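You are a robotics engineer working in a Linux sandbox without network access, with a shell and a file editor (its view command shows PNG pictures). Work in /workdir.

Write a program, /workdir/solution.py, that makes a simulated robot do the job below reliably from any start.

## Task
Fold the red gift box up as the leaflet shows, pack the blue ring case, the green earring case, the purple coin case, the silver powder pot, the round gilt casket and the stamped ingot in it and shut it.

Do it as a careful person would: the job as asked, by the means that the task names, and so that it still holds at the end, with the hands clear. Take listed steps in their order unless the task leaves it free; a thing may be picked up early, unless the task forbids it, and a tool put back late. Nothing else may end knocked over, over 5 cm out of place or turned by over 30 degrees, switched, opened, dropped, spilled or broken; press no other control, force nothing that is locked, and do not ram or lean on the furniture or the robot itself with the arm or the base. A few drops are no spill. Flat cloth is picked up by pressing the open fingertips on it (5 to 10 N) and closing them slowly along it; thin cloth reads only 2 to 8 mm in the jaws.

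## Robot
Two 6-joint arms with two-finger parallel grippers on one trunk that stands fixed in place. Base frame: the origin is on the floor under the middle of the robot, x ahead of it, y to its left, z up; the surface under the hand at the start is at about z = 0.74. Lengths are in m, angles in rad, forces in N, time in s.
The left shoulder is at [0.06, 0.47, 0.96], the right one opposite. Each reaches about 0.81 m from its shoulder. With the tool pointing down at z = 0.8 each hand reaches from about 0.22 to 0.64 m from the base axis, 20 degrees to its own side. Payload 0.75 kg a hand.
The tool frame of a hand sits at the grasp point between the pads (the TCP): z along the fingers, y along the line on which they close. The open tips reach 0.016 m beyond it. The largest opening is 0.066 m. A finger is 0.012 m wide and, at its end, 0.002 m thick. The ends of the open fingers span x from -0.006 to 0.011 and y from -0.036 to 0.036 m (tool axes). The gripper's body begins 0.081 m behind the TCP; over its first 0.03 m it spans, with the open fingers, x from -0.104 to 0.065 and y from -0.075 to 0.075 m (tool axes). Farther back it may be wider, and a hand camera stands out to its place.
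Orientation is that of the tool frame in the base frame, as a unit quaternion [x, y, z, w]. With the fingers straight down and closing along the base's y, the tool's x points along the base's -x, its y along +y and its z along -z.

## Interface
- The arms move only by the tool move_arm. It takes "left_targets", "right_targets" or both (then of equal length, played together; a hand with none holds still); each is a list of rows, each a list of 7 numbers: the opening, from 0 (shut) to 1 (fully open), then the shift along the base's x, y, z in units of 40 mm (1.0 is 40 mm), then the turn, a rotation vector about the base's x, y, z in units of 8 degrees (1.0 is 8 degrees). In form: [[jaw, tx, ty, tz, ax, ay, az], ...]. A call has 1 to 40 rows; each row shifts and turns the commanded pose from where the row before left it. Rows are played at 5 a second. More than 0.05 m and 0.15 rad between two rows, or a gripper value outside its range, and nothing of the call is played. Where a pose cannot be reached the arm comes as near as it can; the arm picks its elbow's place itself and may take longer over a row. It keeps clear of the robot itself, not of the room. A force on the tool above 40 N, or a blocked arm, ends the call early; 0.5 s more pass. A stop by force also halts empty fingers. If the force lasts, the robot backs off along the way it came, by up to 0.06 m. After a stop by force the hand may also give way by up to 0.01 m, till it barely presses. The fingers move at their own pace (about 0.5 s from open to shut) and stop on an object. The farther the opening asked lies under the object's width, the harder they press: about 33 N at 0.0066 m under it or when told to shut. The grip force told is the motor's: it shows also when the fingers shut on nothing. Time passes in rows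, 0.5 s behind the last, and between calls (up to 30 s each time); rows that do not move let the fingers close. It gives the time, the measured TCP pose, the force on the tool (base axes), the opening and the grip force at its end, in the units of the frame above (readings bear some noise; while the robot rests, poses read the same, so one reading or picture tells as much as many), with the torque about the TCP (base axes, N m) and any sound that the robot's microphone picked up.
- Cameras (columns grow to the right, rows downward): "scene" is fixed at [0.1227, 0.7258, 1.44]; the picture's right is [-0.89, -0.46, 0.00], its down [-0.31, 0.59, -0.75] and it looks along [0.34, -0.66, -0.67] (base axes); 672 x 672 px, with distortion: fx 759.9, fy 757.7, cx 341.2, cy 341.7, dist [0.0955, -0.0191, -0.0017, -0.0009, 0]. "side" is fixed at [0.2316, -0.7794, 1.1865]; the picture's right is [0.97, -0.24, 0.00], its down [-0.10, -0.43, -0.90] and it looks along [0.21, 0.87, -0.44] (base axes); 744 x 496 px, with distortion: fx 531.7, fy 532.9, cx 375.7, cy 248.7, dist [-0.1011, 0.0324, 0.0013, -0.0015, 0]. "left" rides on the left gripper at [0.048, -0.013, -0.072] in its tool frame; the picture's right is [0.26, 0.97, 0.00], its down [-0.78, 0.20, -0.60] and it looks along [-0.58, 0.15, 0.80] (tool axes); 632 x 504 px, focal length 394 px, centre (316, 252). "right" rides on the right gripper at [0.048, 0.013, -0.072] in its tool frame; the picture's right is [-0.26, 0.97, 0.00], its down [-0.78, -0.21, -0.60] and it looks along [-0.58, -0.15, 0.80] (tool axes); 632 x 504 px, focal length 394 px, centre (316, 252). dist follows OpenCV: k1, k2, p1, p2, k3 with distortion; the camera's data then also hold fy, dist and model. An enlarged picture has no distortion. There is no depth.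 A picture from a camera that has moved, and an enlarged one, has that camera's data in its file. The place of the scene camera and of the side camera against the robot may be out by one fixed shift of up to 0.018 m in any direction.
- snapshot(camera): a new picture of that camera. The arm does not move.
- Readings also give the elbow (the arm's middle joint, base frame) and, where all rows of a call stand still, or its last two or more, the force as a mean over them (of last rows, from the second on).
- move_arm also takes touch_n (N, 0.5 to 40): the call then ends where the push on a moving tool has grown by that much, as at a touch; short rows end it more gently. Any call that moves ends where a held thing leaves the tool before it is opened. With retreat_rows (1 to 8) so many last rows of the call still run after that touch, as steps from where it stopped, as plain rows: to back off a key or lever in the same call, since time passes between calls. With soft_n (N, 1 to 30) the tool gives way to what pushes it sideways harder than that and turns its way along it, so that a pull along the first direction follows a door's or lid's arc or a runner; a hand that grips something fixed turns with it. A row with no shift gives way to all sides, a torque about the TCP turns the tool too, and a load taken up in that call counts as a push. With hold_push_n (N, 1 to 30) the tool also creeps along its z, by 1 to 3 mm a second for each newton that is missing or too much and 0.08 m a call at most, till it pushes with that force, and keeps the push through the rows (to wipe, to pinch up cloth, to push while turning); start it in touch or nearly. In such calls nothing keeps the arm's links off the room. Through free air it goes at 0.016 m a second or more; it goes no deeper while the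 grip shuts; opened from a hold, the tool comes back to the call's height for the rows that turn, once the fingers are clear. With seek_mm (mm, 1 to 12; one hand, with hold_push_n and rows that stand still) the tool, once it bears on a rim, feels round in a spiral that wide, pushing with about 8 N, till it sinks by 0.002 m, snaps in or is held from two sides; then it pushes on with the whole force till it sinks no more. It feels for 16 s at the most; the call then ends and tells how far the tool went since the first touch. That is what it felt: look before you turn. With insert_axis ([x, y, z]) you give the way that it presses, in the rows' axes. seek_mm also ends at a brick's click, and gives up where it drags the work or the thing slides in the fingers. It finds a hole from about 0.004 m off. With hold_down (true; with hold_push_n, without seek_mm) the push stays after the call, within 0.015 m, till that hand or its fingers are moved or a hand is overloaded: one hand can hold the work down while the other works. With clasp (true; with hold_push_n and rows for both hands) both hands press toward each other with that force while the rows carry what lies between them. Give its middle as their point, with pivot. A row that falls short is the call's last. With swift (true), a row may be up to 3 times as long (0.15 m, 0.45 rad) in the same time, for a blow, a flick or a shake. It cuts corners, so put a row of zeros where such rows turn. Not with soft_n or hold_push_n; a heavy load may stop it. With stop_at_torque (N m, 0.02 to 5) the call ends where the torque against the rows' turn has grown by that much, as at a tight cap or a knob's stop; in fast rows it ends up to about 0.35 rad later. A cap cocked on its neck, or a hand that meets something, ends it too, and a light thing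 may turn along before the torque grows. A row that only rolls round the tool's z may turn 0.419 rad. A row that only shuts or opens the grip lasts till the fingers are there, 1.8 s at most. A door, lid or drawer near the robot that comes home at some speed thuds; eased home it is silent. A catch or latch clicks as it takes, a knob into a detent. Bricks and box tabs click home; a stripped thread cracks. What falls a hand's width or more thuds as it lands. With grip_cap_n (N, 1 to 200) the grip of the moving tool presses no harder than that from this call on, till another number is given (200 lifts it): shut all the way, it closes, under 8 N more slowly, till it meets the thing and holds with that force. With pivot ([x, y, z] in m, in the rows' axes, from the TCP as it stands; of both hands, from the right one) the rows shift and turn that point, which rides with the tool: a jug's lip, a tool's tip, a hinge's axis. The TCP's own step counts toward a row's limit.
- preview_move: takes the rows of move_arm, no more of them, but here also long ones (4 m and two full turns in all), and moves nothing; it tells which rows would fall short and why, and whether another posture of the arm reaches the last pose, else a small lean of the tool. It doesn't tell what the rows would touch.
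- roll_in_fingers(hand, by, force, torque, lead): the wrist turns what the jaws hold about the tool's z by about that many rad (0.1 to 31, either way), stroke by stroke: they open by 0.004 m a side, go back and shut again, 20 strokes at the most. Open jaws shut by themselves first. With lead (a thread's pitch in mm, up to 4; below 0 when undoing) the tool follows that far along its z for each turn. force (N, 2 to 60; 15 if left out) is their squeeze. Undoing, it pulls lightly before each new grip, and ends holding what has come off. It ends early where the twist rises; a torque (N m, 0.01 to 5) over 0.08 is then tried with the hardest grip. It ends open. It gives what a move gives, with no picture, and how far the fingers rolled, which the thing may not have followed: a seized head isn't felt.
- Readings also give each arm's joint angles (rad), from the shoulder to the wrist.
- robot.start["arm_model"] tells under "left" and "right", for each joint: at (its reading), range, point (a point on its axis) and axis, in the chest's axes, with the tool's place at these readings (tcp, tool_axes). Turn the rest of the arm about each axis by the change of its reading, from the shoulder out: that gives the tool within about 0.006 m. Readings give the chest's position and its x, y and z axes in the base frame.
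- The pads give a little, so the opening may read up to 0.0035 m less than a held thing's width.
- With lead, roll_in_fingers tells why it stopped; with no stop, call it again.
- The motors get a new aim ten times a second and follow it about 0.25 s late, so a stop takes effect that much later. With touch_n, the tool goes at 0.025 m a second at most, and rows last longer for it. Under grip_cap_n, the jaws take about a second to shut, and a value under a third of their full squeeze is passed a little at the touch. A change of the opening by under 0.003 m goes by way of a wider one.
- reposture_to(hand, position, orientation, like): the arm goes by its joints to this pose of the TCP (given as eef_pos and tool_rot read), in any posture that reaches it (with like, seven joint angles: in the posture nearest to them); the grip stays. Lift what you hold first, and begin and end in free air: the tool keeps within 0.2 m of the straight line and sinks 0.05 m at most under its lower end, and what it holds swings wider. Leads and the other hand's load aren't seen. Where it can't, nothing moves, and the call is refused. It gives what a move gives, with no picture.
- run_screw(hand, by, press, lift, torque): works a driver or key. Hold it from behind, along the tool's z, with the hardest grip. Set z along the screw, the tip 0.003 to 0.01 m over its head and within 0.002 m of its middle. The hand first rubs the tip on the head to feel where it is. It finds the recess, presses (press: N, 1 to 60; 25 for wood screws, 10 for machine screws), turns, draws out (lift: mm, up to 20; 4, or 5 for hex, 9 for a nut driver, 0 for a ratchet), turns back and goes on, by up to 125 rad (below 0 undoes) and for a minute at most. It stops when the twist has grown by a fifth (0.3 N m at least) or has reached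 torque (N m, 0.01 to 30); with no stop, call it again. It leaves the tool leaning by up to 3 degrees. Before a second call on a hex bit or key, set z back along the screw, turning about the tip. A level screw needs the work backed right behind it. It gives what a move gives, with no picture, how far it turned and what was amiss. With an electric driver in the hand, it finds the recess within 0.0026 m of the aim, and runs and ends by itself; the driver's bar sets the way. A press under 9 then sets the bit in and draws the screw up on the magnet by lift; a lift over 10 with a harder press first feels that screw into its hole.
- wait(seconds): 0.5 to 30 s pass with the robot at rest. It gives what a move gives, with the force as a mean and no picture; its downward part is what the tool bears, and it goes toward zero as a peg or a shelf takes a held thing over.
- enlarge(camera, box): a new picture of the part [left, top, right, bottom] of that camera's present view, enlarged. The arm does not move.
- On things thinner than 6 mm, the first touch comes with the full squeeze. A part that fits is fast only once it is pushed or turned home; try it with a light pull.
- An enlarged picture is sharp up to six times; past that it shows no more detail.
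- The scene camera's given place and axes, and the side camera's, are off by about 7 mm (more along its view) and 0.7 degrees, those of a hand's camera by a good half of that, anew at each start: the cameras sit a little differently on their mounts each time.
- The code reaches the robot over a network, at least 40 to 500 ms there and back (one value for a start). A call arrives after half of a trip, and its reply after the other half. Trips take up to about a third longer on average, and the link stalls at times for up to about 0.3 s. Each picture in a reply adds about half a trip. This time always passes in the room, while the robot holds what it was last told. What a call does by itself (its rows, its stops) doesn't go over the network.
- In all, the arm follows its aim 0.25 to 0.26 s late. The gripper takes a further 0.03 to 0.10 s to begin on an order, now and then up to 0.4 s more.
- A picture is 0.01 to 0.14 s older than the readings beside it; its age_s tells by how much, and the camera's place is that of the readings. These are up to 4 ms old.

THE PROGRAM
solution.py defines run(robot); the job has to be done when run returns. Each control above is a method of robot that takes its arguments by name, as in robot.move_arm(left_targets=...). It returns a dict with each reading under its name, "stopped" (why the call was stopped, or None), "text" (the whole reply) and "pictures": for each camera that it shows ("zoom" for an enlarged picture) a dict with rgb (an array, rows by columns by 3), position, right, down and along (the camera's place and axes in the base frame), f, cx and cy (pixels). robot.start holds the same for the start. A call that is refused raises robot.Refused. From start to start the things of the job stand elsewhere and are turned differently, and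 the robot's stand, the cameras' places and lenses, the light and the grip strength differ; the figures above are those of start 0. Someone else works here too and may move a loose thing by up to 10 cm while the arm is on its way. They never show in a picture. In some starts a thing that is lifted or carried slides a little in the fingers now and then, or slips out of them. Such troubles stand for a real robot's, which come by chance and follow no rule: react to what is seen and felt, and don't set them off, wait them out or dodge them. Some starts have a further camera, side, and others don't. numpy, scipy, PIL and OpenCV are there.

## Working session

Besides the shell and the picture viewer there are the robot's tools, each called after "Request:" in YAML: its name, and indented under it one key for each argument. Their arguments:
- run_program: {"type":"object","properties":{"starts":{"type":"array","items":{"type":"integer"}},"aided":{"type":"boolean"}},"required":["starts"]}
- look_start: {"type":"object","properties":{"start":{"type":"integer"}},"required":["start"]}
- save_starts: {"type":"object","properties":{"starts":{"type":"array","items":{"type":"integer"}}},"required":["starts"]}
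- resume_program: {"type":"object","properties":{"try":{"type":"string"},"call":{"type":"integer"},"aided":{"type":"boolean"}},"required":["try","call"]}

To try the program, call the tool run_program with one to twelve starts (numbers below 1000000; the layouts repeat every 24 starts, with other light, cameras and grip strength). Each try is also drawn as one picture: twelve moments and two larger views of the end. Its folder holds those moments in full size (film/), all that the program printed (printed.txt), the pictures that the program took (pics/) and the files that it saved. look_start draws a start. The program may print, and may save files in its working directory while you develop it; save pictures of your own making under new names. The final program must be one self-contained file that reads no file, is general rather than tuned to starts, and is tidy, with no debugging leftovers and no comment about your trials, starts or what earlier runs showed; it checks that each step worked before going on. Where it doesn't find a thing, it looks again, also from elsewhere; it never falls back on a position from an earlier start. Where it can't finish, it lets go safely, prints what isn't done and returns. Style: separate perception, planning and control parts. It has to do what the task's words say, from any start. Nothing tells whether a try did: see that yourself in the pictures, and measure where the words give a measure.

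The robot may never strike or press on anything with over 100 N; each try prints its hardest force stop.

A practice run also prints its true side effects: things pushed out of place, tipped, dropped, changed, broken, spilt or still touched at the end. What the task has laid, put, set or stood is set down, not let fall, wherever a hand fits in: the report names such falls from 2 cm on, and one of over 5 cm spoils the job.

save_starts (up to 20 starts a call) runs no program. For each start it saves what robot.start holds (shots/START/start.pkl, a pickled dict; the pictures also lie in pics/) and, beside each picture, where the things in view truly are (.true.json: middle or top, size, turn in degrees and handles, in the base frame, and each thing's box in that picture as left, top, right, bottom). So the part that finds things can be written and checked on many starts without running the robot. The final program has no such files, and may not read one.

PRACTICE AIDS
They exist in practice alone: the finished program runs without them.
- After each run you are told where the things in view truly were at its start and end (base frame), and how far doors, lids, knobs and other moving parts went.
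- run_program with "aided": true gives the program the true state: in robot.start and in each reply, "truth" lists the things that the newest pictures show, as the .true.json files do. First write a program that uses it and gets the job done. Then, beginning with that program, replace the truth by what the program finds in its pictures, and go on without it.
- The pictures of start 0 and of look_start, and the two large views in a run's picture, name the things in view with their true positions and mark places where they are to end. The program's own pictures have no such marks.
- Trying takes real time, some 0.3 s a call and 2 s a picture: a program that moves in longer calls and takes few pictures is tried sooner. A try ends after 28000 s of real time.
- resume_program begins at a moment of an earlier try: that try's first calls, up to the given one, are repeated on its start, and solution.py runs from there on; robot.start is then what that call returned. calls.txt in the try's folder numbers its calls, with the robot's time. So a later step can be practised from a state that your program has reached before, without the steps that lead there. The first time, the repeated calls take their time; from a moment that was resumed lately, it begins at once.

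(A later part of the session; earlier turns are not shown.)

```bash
            view.mask_robot(est.mount(hand.name), hand.opening, est.camera(hand.name, hand.q), arm_balls(other.name, other.q))
        return view

    def sight(self, hand):
        return TableView(self.picture(hand), self.est.camera(hand.name, hand.q))


# ---- Keeping track of the box

def recognise(est, hand, view, options=None):
    """Fits the box to a picture, searching ever more widely."""
    if est.see_box(hand.name, hand.q, view, options):
        return True
    est.disturb(0.008, 3)
    return est.see_box(hand.name, hand.q, view, options)


def locate(arms, hand, options=None, point=(0, 20, 0), here=True):
    """Looks at the box from where the hand is, and then from other places until a picture bears the estimate out."""
    est = arms.est
    if here and recognise(est, hand, arms.picture(hand), options):
        return
    last = est.box
    for place in BOX_VIEWS:
        arms.go({hand: hand.travel(*box_view(est, hand.name, est.at(*point), *place), gap=WIDE)})
        view = arms.picture(hand)
        if recognise(est, hand, view, options):
            return
        shots = [(view, est.camera(hand.name, hand.q))]
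        est.disturb(0.004, 2, find_box(shots, est.angles, last, 0.13, last[2] + np.radians(np.arange(-42, 43, 3))))
        if est.see_box(hand.name, hand.q, view, options):
            return
        est.disturb(0, 0, last)
    raise Failed('the box cannot be made out')


def any_angle(hinge):
    return [{hinge: angle} for angle in range(0, 127, 7)]


def hold_down(arms, hand, at, tilt, force, height=0.0, lean=NO_PUSH):
    """Presses the card down with the shut fingertips, and leaves them pressing."""
    grip, tilt = choose_hold(arms.est, hand.name, at, tilt, height)
    arms.go({hand: hand.travel(*grip.pose(0, 0, tilt, 8), gap=0)}, grip_cap_n=30)
    landed = arms.move({hand: hand.line(*grip.pose(0, 0, tilt), rows=2, push=-UP * 7)})
    grip.settle(hand.pose()[0], 0, 0, tilt)
    if not (landed and arms.move({hand: hand.line(*grip.pose(0, 0, tilt), rows=1, push=lean - UP * force)})):
        raise Failed('the card cannot be held down')


def let_go(arms, *hands):
    for hand in hands:
        hand.relax()
    arms.move({hand: hand.shift(UP * 0.003, rows=1, push=NO_PUSH) + hand.shift(UP * 0.05) for hand in hands})


def slide(arms, to):
    """Drags the flat blank to a new pose under one fingertip of each hand."""
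    est, spots = arms.est, {arms.left: (0, 180), arms.right: (0, -92)}
    drags = {hand: choose_drag(est, hand.name, spot, to) for hand, spot in spots.items()}
    arms.go({hand: hand.travel(start + UP * 0.008, axes, gap=0) for hand, (start, _, axes) in drags.items()}, grip_cap_n=30)
    if arms.move({hand: hand.line(start, rows=2, push=-UP * 8) for hand, (start, _, _) in drags.items()}):
        landed, steps = {hand: hand.pose()[0] for hand in spots}, {}
        rows = int(max(np.linalg.norm(end - start) for start, end, _ in drags.values()) / 0.009) + 3
        for hand, (start, end, axes) in drags.items():
            way = [(landed[hand] + moved_with((start, axes), est.box, pose)[0] - start, axes)
                   for pose in np.linspace(est.box, to, rows + 1)[1:]]
            steps[hand] = hand.path(way[:2], push=unit(end - start) * 3 - UP * 10) + hand.path(way[2:] + way[-1:])
        arms.move(steps)
        left, right = (drags[hand][0] + hand.pose()[0] - landed[hand] for hand in spots)
        yaw = np.arctan2(right[0] - left[0], left[1] - right[1])
        est.disturb(0.008, 2, np.r_[right[:2] - rot_z(yaw)[:2, :2] @ spots[arms.right] / 1000, yaw])
    let_go(arms, *spots)
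    arms.go({hand: hand.travel(*box_view(est, hand.name, est.at(*spot), *BOX_VIEWS[0]), gap=WIDE) for hand, spot in spots.items()})
    for hand in spots:
        locate(arms, hand)


def carry(arms, to):
    """Slides the box to a new pose, holding it by its near side wall."""
    est = arms.est
    angle = est.angles['side-']
    grip = choose_grip(est, 'side-', lambda g: [moved_with(g.astride(angle, depth), est.box, pose)
                                                for depth in (20, -50) for pose in (est.box, to)])
    hand = arms.hands[grip.hand]
    arms.go({hand: hand.travel(*grip.lookout(), gap=WIDE)}, grip_cap_n=30)
    locate(arms, hand)
    grip = grip.anew()
    arms.go({hand: hand.travel(*grip.astride(angle, -10), gap=40)})
    if arms.move({hand: hand.line(*grip.astride(angle, 20)) + hand.stay(3, gap=0)}):
        start = hand.pose()
        rows = int(max(np.linalg.norm(moved_with(start, est.box, to)[0] - start[0]) / 0.012, abs(to[2] - est.box[2]) / 0.05)) + 1
        arms.move({hand: hand.path([moved_with(start, est.box, pose) for pose in np.linspace(est.box, to, rows + 1)[1:]])})
        end = hand.pose()
        yaw = rotvec(end[1] @ start[1].T)[2]
        est.disturb(0.004, 2, np.r_[(end[0] + rot_z(yaw) @ (est.at(0, 0) - start[0]))[:2], est.box[2] + yaw])
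    arms.move({hand: hand.stay(2, gap=30) + hand.shift(-hand.pose()[1][:, 2] * 0.05)})
    arms.go({hand: hand.travel(*grip.anew().lookout(), gap=WIDE)})
    locate(arms, hand)


def bring(arms, station, leeway=1.0):
    """Moves the box until it stands at a station."""
    for _ in range(4):
        if stands_at(arms.est, station, leeway):
            return
        arms.park()
        (carry if arms.est.angles['side-'] > 60 else slide)(arms, station.pose)
        arms.park()
    if not stands_at(arms.est, station, 2 * leeway):
        raise Failed('the box cannot be moved to where it can be worked')


# ---- Creasing a flap that lies on the table

def land(arms, grip, inset, gap, tilt):
    """Sets the open fingers down astride a flap, lightly."""
    hand = arms.hands[grip.hand]
    landed = arms.move({hand: hand.line(*grip.pose(inset, gap, tilt), rows=2, push=-UP * 10, at=grip.pivot(inset - 6))})
    grip.settle(hand.pose()[0], inset, gap, tilt)
    return landed


def leave(arms, grip, inset):
    """Unloads the fingers, opens them and lifts them off a flap."""
    hand = arms.hands[grip.hand]
    for _ in range(3):
        hand.relax()
        gap = hand.opening
        tilt, wider = np.degrees(rotvec(hand.pose()[1] @ grip.axes.T) @ grip.axis), min(WIDE, gap + 14)
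        grip.settle(hand.pose()[0], inset, gap, tilt)
        steps = hand.line(*grip.pose(inset, gap, tilt, 3), rows=1, push=NO_PUSH)
        steps += hand.line(*grip.pose(inset, wider, tilt, 6), rows=2, gap=wider)
        if arms.move({hand: steps + hand.line(*grip.pose(inset, wider, 0, 55), speed=0.12, gap=WIDE)}, grip_cap_n=30):
            return
        arms.move({hand: hand.shift(UP * 0.012)})
    raise Failed('the fingers do not come off the card')


def prise(arms, grip, rest, trim):
    """Pinches a low flap between its edge and the card inside its crease and tilts it up. Gives the angle reached."""
    hand, width = arms.hands[grip.hand], grip.line.width
    edge = flap_reach(width, rest)
    inset = min(11 if rest < 8 else 14, 59.5 - edge)
    gap = inset + edge + 6.5
    level = trim - np.degrees(3 / gap) - 0.8 if rest < 8 else -1.5
    arms.go({hand: hand.travel(*grip.pose(inset, gap, level, 7), gap=gap)}, grip_cap_n=30)
    idle, reached = hand.torque, 0.0
    for _ in range(7):
        landed = land(arms, grip, inset, gap, level)
        lever = (idle - hand.torque) @ grip.axis
        if not landed or lever > 0.08:
            break
        level += 0.7 if lever < -0.3 else 0.45  # the outer finger bears on the table, and must not
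    steps = hand.line(*grip.pose(inset, gap, level), rows=1, push=-UP * 19, at=grip.pivot(inset - 6))
    steps += hand.line(*grip.pose(inset, inset + edge, level), rows=3, gap=0) + hand.stay(1)
    if landed and arms.move({hand: steps}, grip_cap_n=13) and hand.opening > edge - 8:
        tilts = np.linspace(level, 50, 10)[1:]
        angles, insets, gaps = prised(width, rest, inset, level, tilts)
        insets = insets + np.interp(tilts, [level, 5, 40], [0, 2, 6])
        poses = [grip.pose(*key) for key in zip(insets, gaps, tilts)]
        steps = hand.path(poses[:2], gap=gaps[:2] - 12, push=-UP * 19 - grip.out * 4, at=grip.pivot(-14))
        arms.move({hand: steps + hand.path(poses[2:], gap=gaps[2:] - 12)})
        reached, inset = angles[-1], insets[-1]
    leave(arms, grip, inset)
    return reached


def wrap(arms, grip, rest, goal):
    """Closes the outer finger over a raised flap and lays it toward the inner one. Gives the angle reached."""
    hand, width = arms.hands[grip.hand], grip.line.width
    edge = flap_reach(width, rest)
    inset = min(width + 1, 61 - edge)
    angles = np.linspace(rest, min(goal, 146) if inset < width - 12 else goal, 22)[1:]
    tilts = np.interp(angles, [rest, rest + 10, min(rest + 58, 122), 135, 180], [3, 15, 42, 42, 18])
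    gaps = np.array([wrap_gap(width, inset, angle, tilt) for angle, tilt in zip(angles, tilts)])
    arms.go({hand: hand.travel(*grip.pose(inset, WIDE, 0, 7), gap=WIDE)}, grip_cap_n=30)
    if land(arms, grip, inset, WIDE, 0):
        poses, told = [grip.pose(inset, gap, tilt) for gap, tilt in zip(gaps, tilts)], gaps - np.linspace(1, 2, len(gaps))
        steps = hand.line(*grip.pose(inset, WIDE, 0), rows=1, push=-UP * 21, at=grip.pivot(inset - 6))
        steps += hand.line(*grip.pose(inset, inset + edge, 2), rows=1, gap=inset + edge + 3)
        steps += hand.path(poses[:13], gap=told[:13], push=-UP * 23, at=grip.pivot(inset - 10))
        steps += hand.path(poses[13:], gap=told[13:], push=-UP * 26, at=grip.pivot(inset - gaps[-1] / 2))
        if arms.move({hand: steps}):
            arms.wait(4)  # the crease sets
            back = [(tips + UP * 0.003, axes) for tips, axes in poses[:5:-2]]
            arms.move({hand: hand.path(back[:1], push=NO_PUSH) + hand.path(back[1:], gap=gaps[:5:-2][1:])})
    leave(arms, grip, inset)
    return angles[-1]


def rest_of(est, name):
    return est.angles[name] + (est.angles['top'] if name == 'inner' else 0)


def crease(arms, name, station, enough, goal=0):
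    """Works a flap until it rests at enough degrees or more; to stand upright, it is laid over as far as goal."""
    est, hand, trim = arms.est, None, 0.0
    for _ in range(12):
        rest = rest_of(est, name)
        if rest >= enough:
            break
        leeway = 1.0 if hand is None else 1.3 if rest < 33 else 2.5
        if hand is None or not stands_at(est, station, leeway):
            bring(arms, station)
            grip = choose_grip(est, name, crease_poses, least=4)
            hand = arms.hands[grip.hand]
            arms.go({hand: hand.travel(*grip.lookout(), gap=WIDE)})
            locate(arms, hand)
        grip = choose_grip(est, name, crease_poses, [hand.name], grip.lean)
        reached = prise(arms, grip, rest, trim) if rest < 33 else wrap(arms, grip, rest, goal)
        guess = max(rest, rest_after(reached))
        est.disturb(0.007, 2.5)
        if name == 'inner':
            est.expect('top', guess / 6, 2)
        est.expect(name, guess, 30)
        for ear in carried_by([name])[1:] if guess > 75 else ():
            est.expect(ear, -6, 5)
        arms.go({hand: hand.travel(*grip.lookout(), gap=WIDE)})
        locate(arms, hand, any_angle(name), (*grip.line.at, 0))
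        trim = max(trim - 0.4, -1.2)
        if reached == goal and rest_of(est, name) > enough - 6:
            goal, enough = goal + 2, enough - 1
    arms.park()
    if rest_of(est, name) < enough - 3:
        raise Failed(f'the {name} does not stay up')


def fold_ear(arms, hand, name):
    """Pinches an ear and turns it so far in that it springs back to a right angle."""
    est, bend = arms.est, 157
    for _ in range(4):
        rest = est.angles[name]
        if 84 <= rest <= 99:
            return
        end = 80 if rest > 99 else bend
        pose = choose_ear_turn(est, hand.name, name, rest, end)
        arms.go({hand: hand.travel(*pulled_in(est, hand.name, *pose(rest, 75)), gap=WIDE)}, grip_cap_n=12)
        locate(arms, hand)
        rest = est.angles[name]
        arms.go({hand: hand.travel(*pose(rest, 35))})
        if arms.move({hand: hand.line(*pose(rest), gap=40) + hand.stay(4, gap=0)}) and hand.opening < 6:
            if arms.move({hand: hand.path([pose(angle) for angle in np.linspace(rest, end, int(abs(end - rest) / 8) + 2)[1:]])}):
                arms.wait(3)  # the crease sets
                arms.move({hand: hand.path([pose(angle) for angle in np.linspace(end, 88, 9)[1:]])})
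            bend = min(bend + 4, 165)
        arms.move({hand: hand.stay(2, gap=26) + hand.shift(UP * 0.035)})
        arms.go({hand: hand.travel(*pulled_in(est, hand.name, *pose(88, 85)), gap=WIDE) + hand.stay(1)})
        est.disturb(0.004, 1.5)
        est.expect(name, 88, 30)
        est.expect(PANELS[name].parent, est.angles[PANELS[name].parent], 4)
        locate(arms, hand, [{name: angle} for angle in range(-21, 127, 7)])
    if not 80 <= est.angles[name] <= 104:
        raise Failed(f'the {name} does not stay in')


# ---- The front wall

def sweep(hand, grip, keys, stride):
    path = between(keys, stride)
    return hand.path([grip.key(*key) for key in path], gap=[key[2] for key in path])


def trace(arms, grip, keys, stride, most, shut=False, **how):
    path = between(keys, stride)
    gaps = 0 if shut else [key[2] for key in path]
    return arms.follow(arms.hands[grip.hand], [grip.key(*key) for key in path], gaps, most, **how)


def plough_front(arms, grip):
    """Slides a finger under the inner wall and lifts it, and the front wall with it."""
    hand = arms.right
    arms.go({hand: hand.travel(*grip.key(*PLOUGH[0]), gap=PLOUGH[0][2])}, grip_cap_n=40)
    if not all(arms.move({hand: sweep(hand, grip, keys, 7)}) for keys in (PLOUGH[:3], PLOUGH[2:5], PLOUGH[4:])):
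        arms.move({hand: hand.shift(arms.est.way(0, -0.04, 0.02))})
        return False
    return arms.move({hand: sweep(hand, grip, PLOUGH_BACK, 14)})


def squeeze_front(arms, grip):
    """Squeezes the inner wall against the front wall until its tabs are over their slots."""
    hand, (y, z, gap, _) = arms.right, ROLL_END[-1]
    hand.relax()
    arms.move({hand: hand.line(*grip.key(y - gap + 8, z, 9, 0), rows=3, gap=0) + hand.stay(4)}, grip_cap_n=33)
    for tilt in (8, -6):
        if hand.opening > 10.5:
            trace(arms, grip, [(y - gap + 8, z, 9, 0), (y - gap + 7, z - 3, 9, tilt)], 4, 15, shut=True)


def roll_inner_wall(arms, grip, entry, roll):
    """Stands the front wall up and rolls the inner wall over the ears, down to its slots."""
    hand = arms.right
    arms.go({hand: hand.travel(*grip.key(*entry[0]), gap=entry[0][2]) + sweep(hand, grip, entry[:2], 14)}, grip_cap_n=40)
    if trace(arms, grip, entry[1:], 7, 20) and trace(arms, grip, roll + ROLL_END, 4, 20):
        squeeze_front(arms, grip)
    hand.relax()
    arms.move({hand: hand.stay(1, push=NO_PUSH) + hand.shift(arms.est.way(0, 0.004), gap=max(34, hand.opening)) + hand.stay(1)
               + hand.shift(UP * 0.085, gap=WIDE)}, grip_cap_n=30)


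def look_at_front(arms):
    est, bends = arms.est, ((3, 20), (25, 30), (45, 45), (58, 65))
    est.disturb(0.004, 1.5)
    for hinge in ('front', 'top', 'inner'):
        est.expect(hinge, 60, 40)
    options = [{'front': front, 'top': top, 'inner': inner} for front in (0, 18, 36, 50, 65) for top, inner in bends]
    locate(arms, arms.right, options + [{'front': 90, 'top': 82, 'inner': 96}], (0, -70, 20), here=False)


def front_is_fast(est):
    return est.angles['front'] > 82 and est.angles['top'] + est.angles['inner'] > 150


def fold_front(arms, station):
    est, hand = arms.est, arms.right
    for _ in range(4):
        low = est.angles['front'] < 22
        if low:
            crease(arms, 'inner', station, 14)
        bring(arms, station, 2)
        locate(arms, arms.left, here=False)
        hold_down(arms, arms.left, (10, 52), 44, 20, lean=est.way(0, -2))
        entry, roll = (TIGHT_ENTRY, TIGHT_ROLL) if rest_of(est, 'inner') < 60 else (LOOSE_ENTRY, LOOSE_ROLL)
        grip = choose_grip(est, 'front', lambda g: [g.key(*key) for key in PLOUGH + entry + roll + ROLL_END], ['right'])
        arms.go({hand: hand.travel(*grip.key(-170, 110, WIDE, -30), gap=WIDE)})
        locate(arms, hand)
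        if not low or plough_front(arms, grip.anew()):
            roll_inner_wall(arms, grip.anew(), entry, roll)
        let_go(arms, arms.left)
        est.expect('front', 90, 40)
        arms.park()
        look_at_front(arms)
        if front_is_fast(est):
            return
    raise Failed('the tabs of the inner wall do not take')


def seat_tabs(arms):
    """Presses on the top of the front wall, to push the tabs right down into their slots."""
    hand = arms.right
    hold_down(arms, hand, (0, -63), 28, 12, 48.5)
    for force in (20, 27):
        arms.move({hand: hand.stay(2, push=-UP * force) + hand.stay(3)})
    let_go(arms, hand)
    look_at_front(arms)
    arms.park()
    if not front_is_fast(arms.est):
        raise Failed('the inner wall has come loose')


# ---- The lid

def lift_lid(arms):
    """Lifts the lid by its flap so far that it stays off the table and a finger fits under it."""
    est, hand, top = arms.est, arms.left, 55
    flap = est.angles['flap']
    grip = choose_grip(est, 'flap', lambda g: [lid_lift_pose(g, flap, angle, top, back)
                                               for angle, back in ((0, 0), (0, 70), (top, 0), (20, 60))], ['left'])
    arms.go({hand: hand.travel(*grip.lookout(), gap=WIDE)}, grip_cap_n=10)
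    locate(arms, hand)
    grip = grip.anew()

    def arc(start, end, rows):
        return hand.path([lid_lift_pose(grip, flap, angle, top) for angle in np.linspace(start, end, rows + 1)[1:]])

    arms.go({hand: hand.travel(*lid_lift_pose(grip, flap, 0, top, 35), gap=30)})
    if arms.move({hand: hand.line(*lid_lift_pose(grip, flap, 0, top)) + hand.stay(4, gap=0)}):
        arms.move({hand: arc(0, top, 11) + arc(top, 19, 5)})
    arms.move({hand: hand.stay(2, gap=40) + hand.shift(-hand.aimed()[1][:, 2] * 0.06, gap=WIDE)}, grip_cap_n=30)
    est.expect('back', 17, 8)
    est.expect('lid', 5, 5)


def push_lid_over(arms):
    """Pushes the lid up and over. The flap slides down the finger that holds the front wall, into the box."""
    est, left, right = arms.est, arms.left, arms.right
    grip = choose_grip(est, 'flap', lambda g: [g.key(*key) for key in LID_ENTRY + LID_UP + LID_DOWN + LID_HOME], ['left'])
    arms.go({left: left.travel(*grip.key(*LID_ENTRY[0]), gap=WIDE) + sweep(left, grip, LID_ENTRY[:2], 14)})
    tucked = (arms.move({left: sweep(left, grip, LID_ENTRY[1:], 7)}) and trace(arms, grip, LID_UP, 8, 10, chunk=3)
              and trace(arms, grip, LID_DOWN, 5, 12))
    right.relax()
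    arms.move({right: right.shift(est.way(0, -0.002, 0.003), rows=2, push=NO_PUSH) + right.shift(est.way(0, -0.028, 0.009))
               + right.shift(est.way(0, -0.03, 0.04))})
    if tucked and trace(arms, grip, LID_HOME, 4, 15, exact=True):
        left.relax()
        arms.move({left: left.stay(2, push=-UP * 15) + left.stay(15)})
    left.relax()
    arms.move({left: left.stay(2, push=NO_PUSH) + left.shift(est.way(0, 0.002, 0.015), speed=0.03)})
    arms.move({left: left.shift(est.way(0, 0.03, 0.04), speed=0.05) + left.shift(est.way(0, 0.06, 0.07))})


def look_at_lid(arms):
    est = arms.est
    est.disturb(0.005, 2)
    est.expect('back', 75, 40)
    est.expect('lid', 45, 40)
    options = [{'back': back, 'lid': lid} for back in (0, 20, 40, 55, 70, 90) for lid in (0, 20, 40, 55, 70, 80, 90)]
    locate(arms, arms.right, options, (0, 0, 50), here=False)


def lid_is_shut(est):
    return est.angles['back'] > 84 and est.angles['back'] + est.angles['lid'] > 175


# ---- Moving the things

def wrists(arms):
    return {name: hand.goal[5] for name, hand in arms.hands.items()}


def approach(arms, table, name, choose):
    """Brings a hand over a thing and takes a close look. Gives the transfer that choose(mover) plans, or None."""
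    hand = None
    for _ in range(5):
        item = table.items[name]
        transfer = choose(Mover(arms.est, table, item, wrists(arms)))
        if transfer is None:
            return None
        if hand is arms.hands[transfer.hand]:
            (tips, axes), (wanted, turned) = hand.aimed(), transfer.pick.pose(HOVER)
            if np.linalg.norm(tips - wanted) < 0.015 and np.linalg.norm(rotvec(axes @ turned.T)) < 0.3:
                return transfer
        hand = arms.hands[transfer.hand]
        arms.park(arms.left if hand is arms.right else arms.right)
        arms.go({hand: hand.travel(*transfer.pick.pose(HOVER), gap=WIDE)}, grip_cap_n=25)
        table.items[name] = arms.sight(hand).find(name, item.at, (0.06, 0.06), transfer.pick.place[2])
        if table.items[name] is None:
            break
    del table.items[name]
    return None


def shift_thing(arms, table, name, transfer, height):
    """Picks a thing up, carries it at this height and sets it down. Tells whether it has got there in the fingers."""
    hand, (_, pick, put), width = arms.hands[transfer.hand], transfer, ITEMS[name].width

    def holds():
        return width - 7 < hand.opening < width + 4

    del table.items[name]
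    arms.go({hand: hand.line(*pick.pose(0.032), gap=pick.gap)})
    arrived = arms.move({hand: hand.line(*pick.pose(), speed=0.07) + hand.stay(5, gap=0)}) and holds()
    if arrived:
        arms.move({hand: hand.line(*pick.pose(height), speed=0.08)})
        arrived = holds() and arms.move({hand: hand.glide(*put.pose(height)) + hand.stay(1)}, learn=True) and holds()
        if arrived:
            arms.move({hand: hand.line(*put.pose(0.02), speed=0.07) + hand.line(*put.pose(), speed=0.04, push=-UP * 3)})
            arrived = holds() and hand.pose()[0][2] < put.pose(0.012)[0][2]
        if not arrived and hand.opening > 8:
            arms.move({hand: hand.shift(UP * (pick.pose(height)[0][2] - hand.aimed()[0][2]), push=NO_PUSH)
                       + hand.glide(*pick.pose(height))})
            arms.move({hand: hand.line(*pick.pose(), speed=0.04, push=-UP * 3)})
    hand.relax()
    arms.move({hand: hand.stay(3, gap=min(WIDE, max(hand.opening, width) + 8), push=NO_PUSH)
               + hand.shift(-hand.aimed()[1][:, 2] * 0.06)})
    if arrived:
        yaw = np.radians(put.closing + 90)
        table.items[name] = Sighting(name, put.place[:2], yaw, 1.0)
    return arrived
E
cat > fin/5_job.py <<'E'


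# ======================================================================================================================
# The job
# ======================================================================================================================

class Job:
    WING, FLAP = (87, 162), (90, 166)

    def __init__(self, robot):
        self.robot, self.est, self.table = robot, Estimate(), Table()
        self.arms = Arms(robot, self.est)
        self.stations, self.packed = {}, []

    def steps(self):
        return [('find the blank and the things', self.survey),
                ('fold the side walls up', self.fold_sides),
                ('fold the ears in', self.fold_ears),
                ('fold the front wall and lock its tabs', self.fold_front),
                ("fold the lid's wings and flap", self.fold_lid),
                *((f'pack the {name}', partial(self.pack, name)) for name in ITEMS),
                ('shut the lid', self.shut)]

    def find_blank(self, views):
        shots = [(view, view.camera) for view in views]
        self.est.x[Estimate.BOX] = find_box(shots, {}, np.array([0.47, 0.0]), 0.3, np.radians(np.arange(-180, 180, 3)))

    def survey(self):
        """Finds the blank, calibrates both arms on it, and maps the table."""
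        arms, est = self.arms, self.est
        self.find_blank(map(View, self.robot.start['pictures'].values()))
        for hand in arms.hands.values():
            arms.repose(hand, home_pose(hand.name))
        points, seen = {arms.left: (0, 180), arms.right: (0, -70)}, []
        for place in BOX_VIEWS * 3:
            arms.go({hand: hand.glide(*box_view(est, hand.name, est.at(*point), *place), gap=WIDE) for hand, point in points.items()})
            views = {hand: arms.picture(hand) for hand in points}
            found = [est.see_box(hand.name, hand.q, view) for hand, view in views.items()]
            if not any(found):
                self.find_blank([*views.values(), View(self.robot.snapshot(camera='scene')['pictures']['scene'])])
                est.disturb(0.02, 4)
            seen += [(hand.name, hand.q, view) for hand, view in views.items()]
            if min(est.box_seen.values()) >= len(BOX_VIEWS):
                break
        else:
            raise Failed('the blank cannot be made out')
        for name, q, view in seen:
            self.table.take(TableView(view, est.camera(name, q)), ())
        self.search(ITEMS, 3)
        self.stations = plan_stations(self.table.edge)

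    def search(self, names, least=1):
        """Looks over the table afresh, from one place after another, until these things are found."""
        arms, table = self.arms, self.table
        table.items = {name: item for name, item in table.items.items() if name not in names}
        for count, place in enumerate(TABLE_VIEWS):
            if count >= least and all(name in table.items for name in names):
                break
            arms.go({hand: hand.travel(*table_view(name, *place), gap=WIDE) for name, hand in arms.hands.items()})
            for hand in arms.hands.values():
                table.take(arms.sight(hand), names)
        arms.park()

    def find_again(self, name, near):
        """Looks for a thing where it was last known to be, and then all over the table."""
        arms = self.arms
        hand = arms.left if near[1] > 0 else arms.right
        arms.park(arms.right if hand is arms.left else arms.left)
        for place in BOX_VIEWS[::2]:
            arms.go({hand: hand.travel(*box_view(self.est, hand.name, np.r_[near, TABLE], *place), gap=WIDE)})
            self.table.take(arms.sight(hand), [name])
            if name in self.table.items:
                return
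        self.search([name])
        if name not in self.table.items:
            raise Failed(f'the {name} is not to be found')

    def move_thing(self, name, choose, height):
        """Moves a thing as choose(mover) plans it, over and again if it is lost. Tells whether there was a plan."""
        near = self.est.box[:2]
        for _ in range(6):
            if name not in self.table.items:
                self.find_again(name, near)
            near = self.table.items[name].at
            transfer = approach(self.arms, self.table, name, choose)
            if transfer is None and name in self.table.items:
                return False
            if transfer and shift_thing(self.arms, self.table, name, transfer, height):
                return True
        raise Failed(f'the {name} cannot be got hold of')

    def set_aside(self, name, margin):
        return self.move_thing(name, lambda mover: mover.aside(margin), 0.058 if card_height(self.est) > 0.01 else 0.03)

    def clear(self, *stations):
        """Moves the things that lie where card or fingers will come on the way through these stations."""
        margin = work_margin(self.table, [self.est.box] + [self.stations[name].pose for name in stations])
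        for name, item in list(self.table.items.items()):
            if margin[self.table.cells(item.at[None])] < radius(ITEMS[name]) + 0.015:
                self.set_aside(name, margin)
        self.arms.park()

    def fold_sides(self):
        self.clear(*self.stations)
        locate(self.arms, self.arms.left, here=False)
        for name in ('side-', 'side+'):
            crease(self.arms, name, self.stations[name], 86, 154)

    def fold_ears(self):
        arms = self.arms
        for end, station, hand, holder, spot, tilt in (('back', 'back ears', arms.left, arms.right, (25, -150), 28),
                                                       ('front', 'front', arms.right, arms.left, (25, 200), 24)):
            bring(arms, self.stations[station])
            hold_down(arms, holder, spot, tilt, 14)
            for side in '-+':
                fold_ear(arms, hand, f'{end} ear{side}')
            let_go(arms, holder)
            arms.park()

    def fold_front(self):
        self.search(ITEMS, 2)
        self.clear('front', 'wing-', 'lid')
        fold_front(self.arms, self.stations['front'])
        seat_tabs(self.arms)

    def fold_lid(self):
        crease(self.arms, 'wing-', self.stations['wing-'], *self.WING)
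        crease(self.arms, 'wing+', self.stations['lid'], *self.WING)
        crease(self.arms, 'flap', self.stations['lid'], *self.FLAP)
        bring(self.arms, self.stations['lid'])
        for hand in self.arms.hands.values():
            locate(self.arms, hand, here=False)
            self.arms.park()

    def pack(self, name):
        """Packs one thing, by way of a nearer spot if it lies too far off to be picked up nearly upright."""
        arms, est = self.arms, self.est
        for _ in range(4):
            if self.move_thing(name, Mover.into_box, 0.06):
                hand = min(arms.hands.values(), key=lambda h: np.linalg.norm(h.pose()[0] - est.at(0, 0)))
                arms.go({hand: hand.shift(UP * 0.03, gap=WIDE) + hand.stay(2)})
                sight = arms.sight(hand)
                if sight.cover(name, self.table.items[name].at, TABLE + THICK / 1000) > 0.6:
                    self.packed.append(name)
                    recognise(est, hand, sight.view)
                    return
                del self.table.items[name]
            elif not self.set_aside(name, work_margin(self.table, [est.box, est.box])):
                break
        raise Failed(f'the {name} cannot be brought into the box')

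    def shut(self):
        arms = self.arms
        arms.park()
        locate(arms, arms.right, here=False)
        hold_down(arms, arms.right, (0, -57), 44, 12, 47)
        lift_lid(arms)
        push_lid_over(arms)
        self.est.expect('back', 90, 40)
        arms.park()
        look_at_lid(arms)
        arms.park()
        if not lid_is_shut(self.est):
            raise Failed('the lid does not stay shut')

    def withdraw(self):
        """Lets go of everything and takes the hands away."""
        for hand in self.arms.hands.values():
            with suppress(Failed, self.robot.Refused):
                hand.relax()
                self.arms.move({hand: hand.shift(UP * 0.002, push=NO_PUSH) + hand.stay(3, gap=min(WIDE, hand.opening + 12))
                                + hand.shift(-hand.aimed()[1][:, 2] * 0.05)})
                self.arms.park(hand)


def run(robot):
    job = Job(robot)
    steps = job.steps()
    for done, (_, step) in enumerate(steps):
        try:
            step()
        except (Failed, robot.Refused) as trouble:
            print(f'Stopped: {trouble}. Not done:', '; '.join(what for what, _ in steps[done:]))
            job.withdraw()
            return
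    print('The box is folded, packed and shut.')
E
python3 - <<'E'
s=open('/workdir/fin/1_models.py').read()
s=s.replace("from collections import namedtuple\n","from collections import namedtuple\nfrom contextlib import suppress\nfrom functools import partial\n")
open('/workdir/fin/1_models.py','w').write(s)
E
ls runs/020_start3/pics | wc -l; python3 - <<'E'
import sys; sys.path[:0]=['/workdir','/workdir/tmp']
import os,pickle
print(os.listdir('/workdir/runs/020_start3')[:10])
E
```

```text
188
['ov_005_right.jpg', 'ov_135_right.jpg', 'ov_061_left.jpg', 'log.txt', 'film', 'ov_287_left.jpg', 'ov_129_left.jpg', 'ov_250_left.jpg', 'ov_011_right.jpg', 'ov_294_left.jpg']
```

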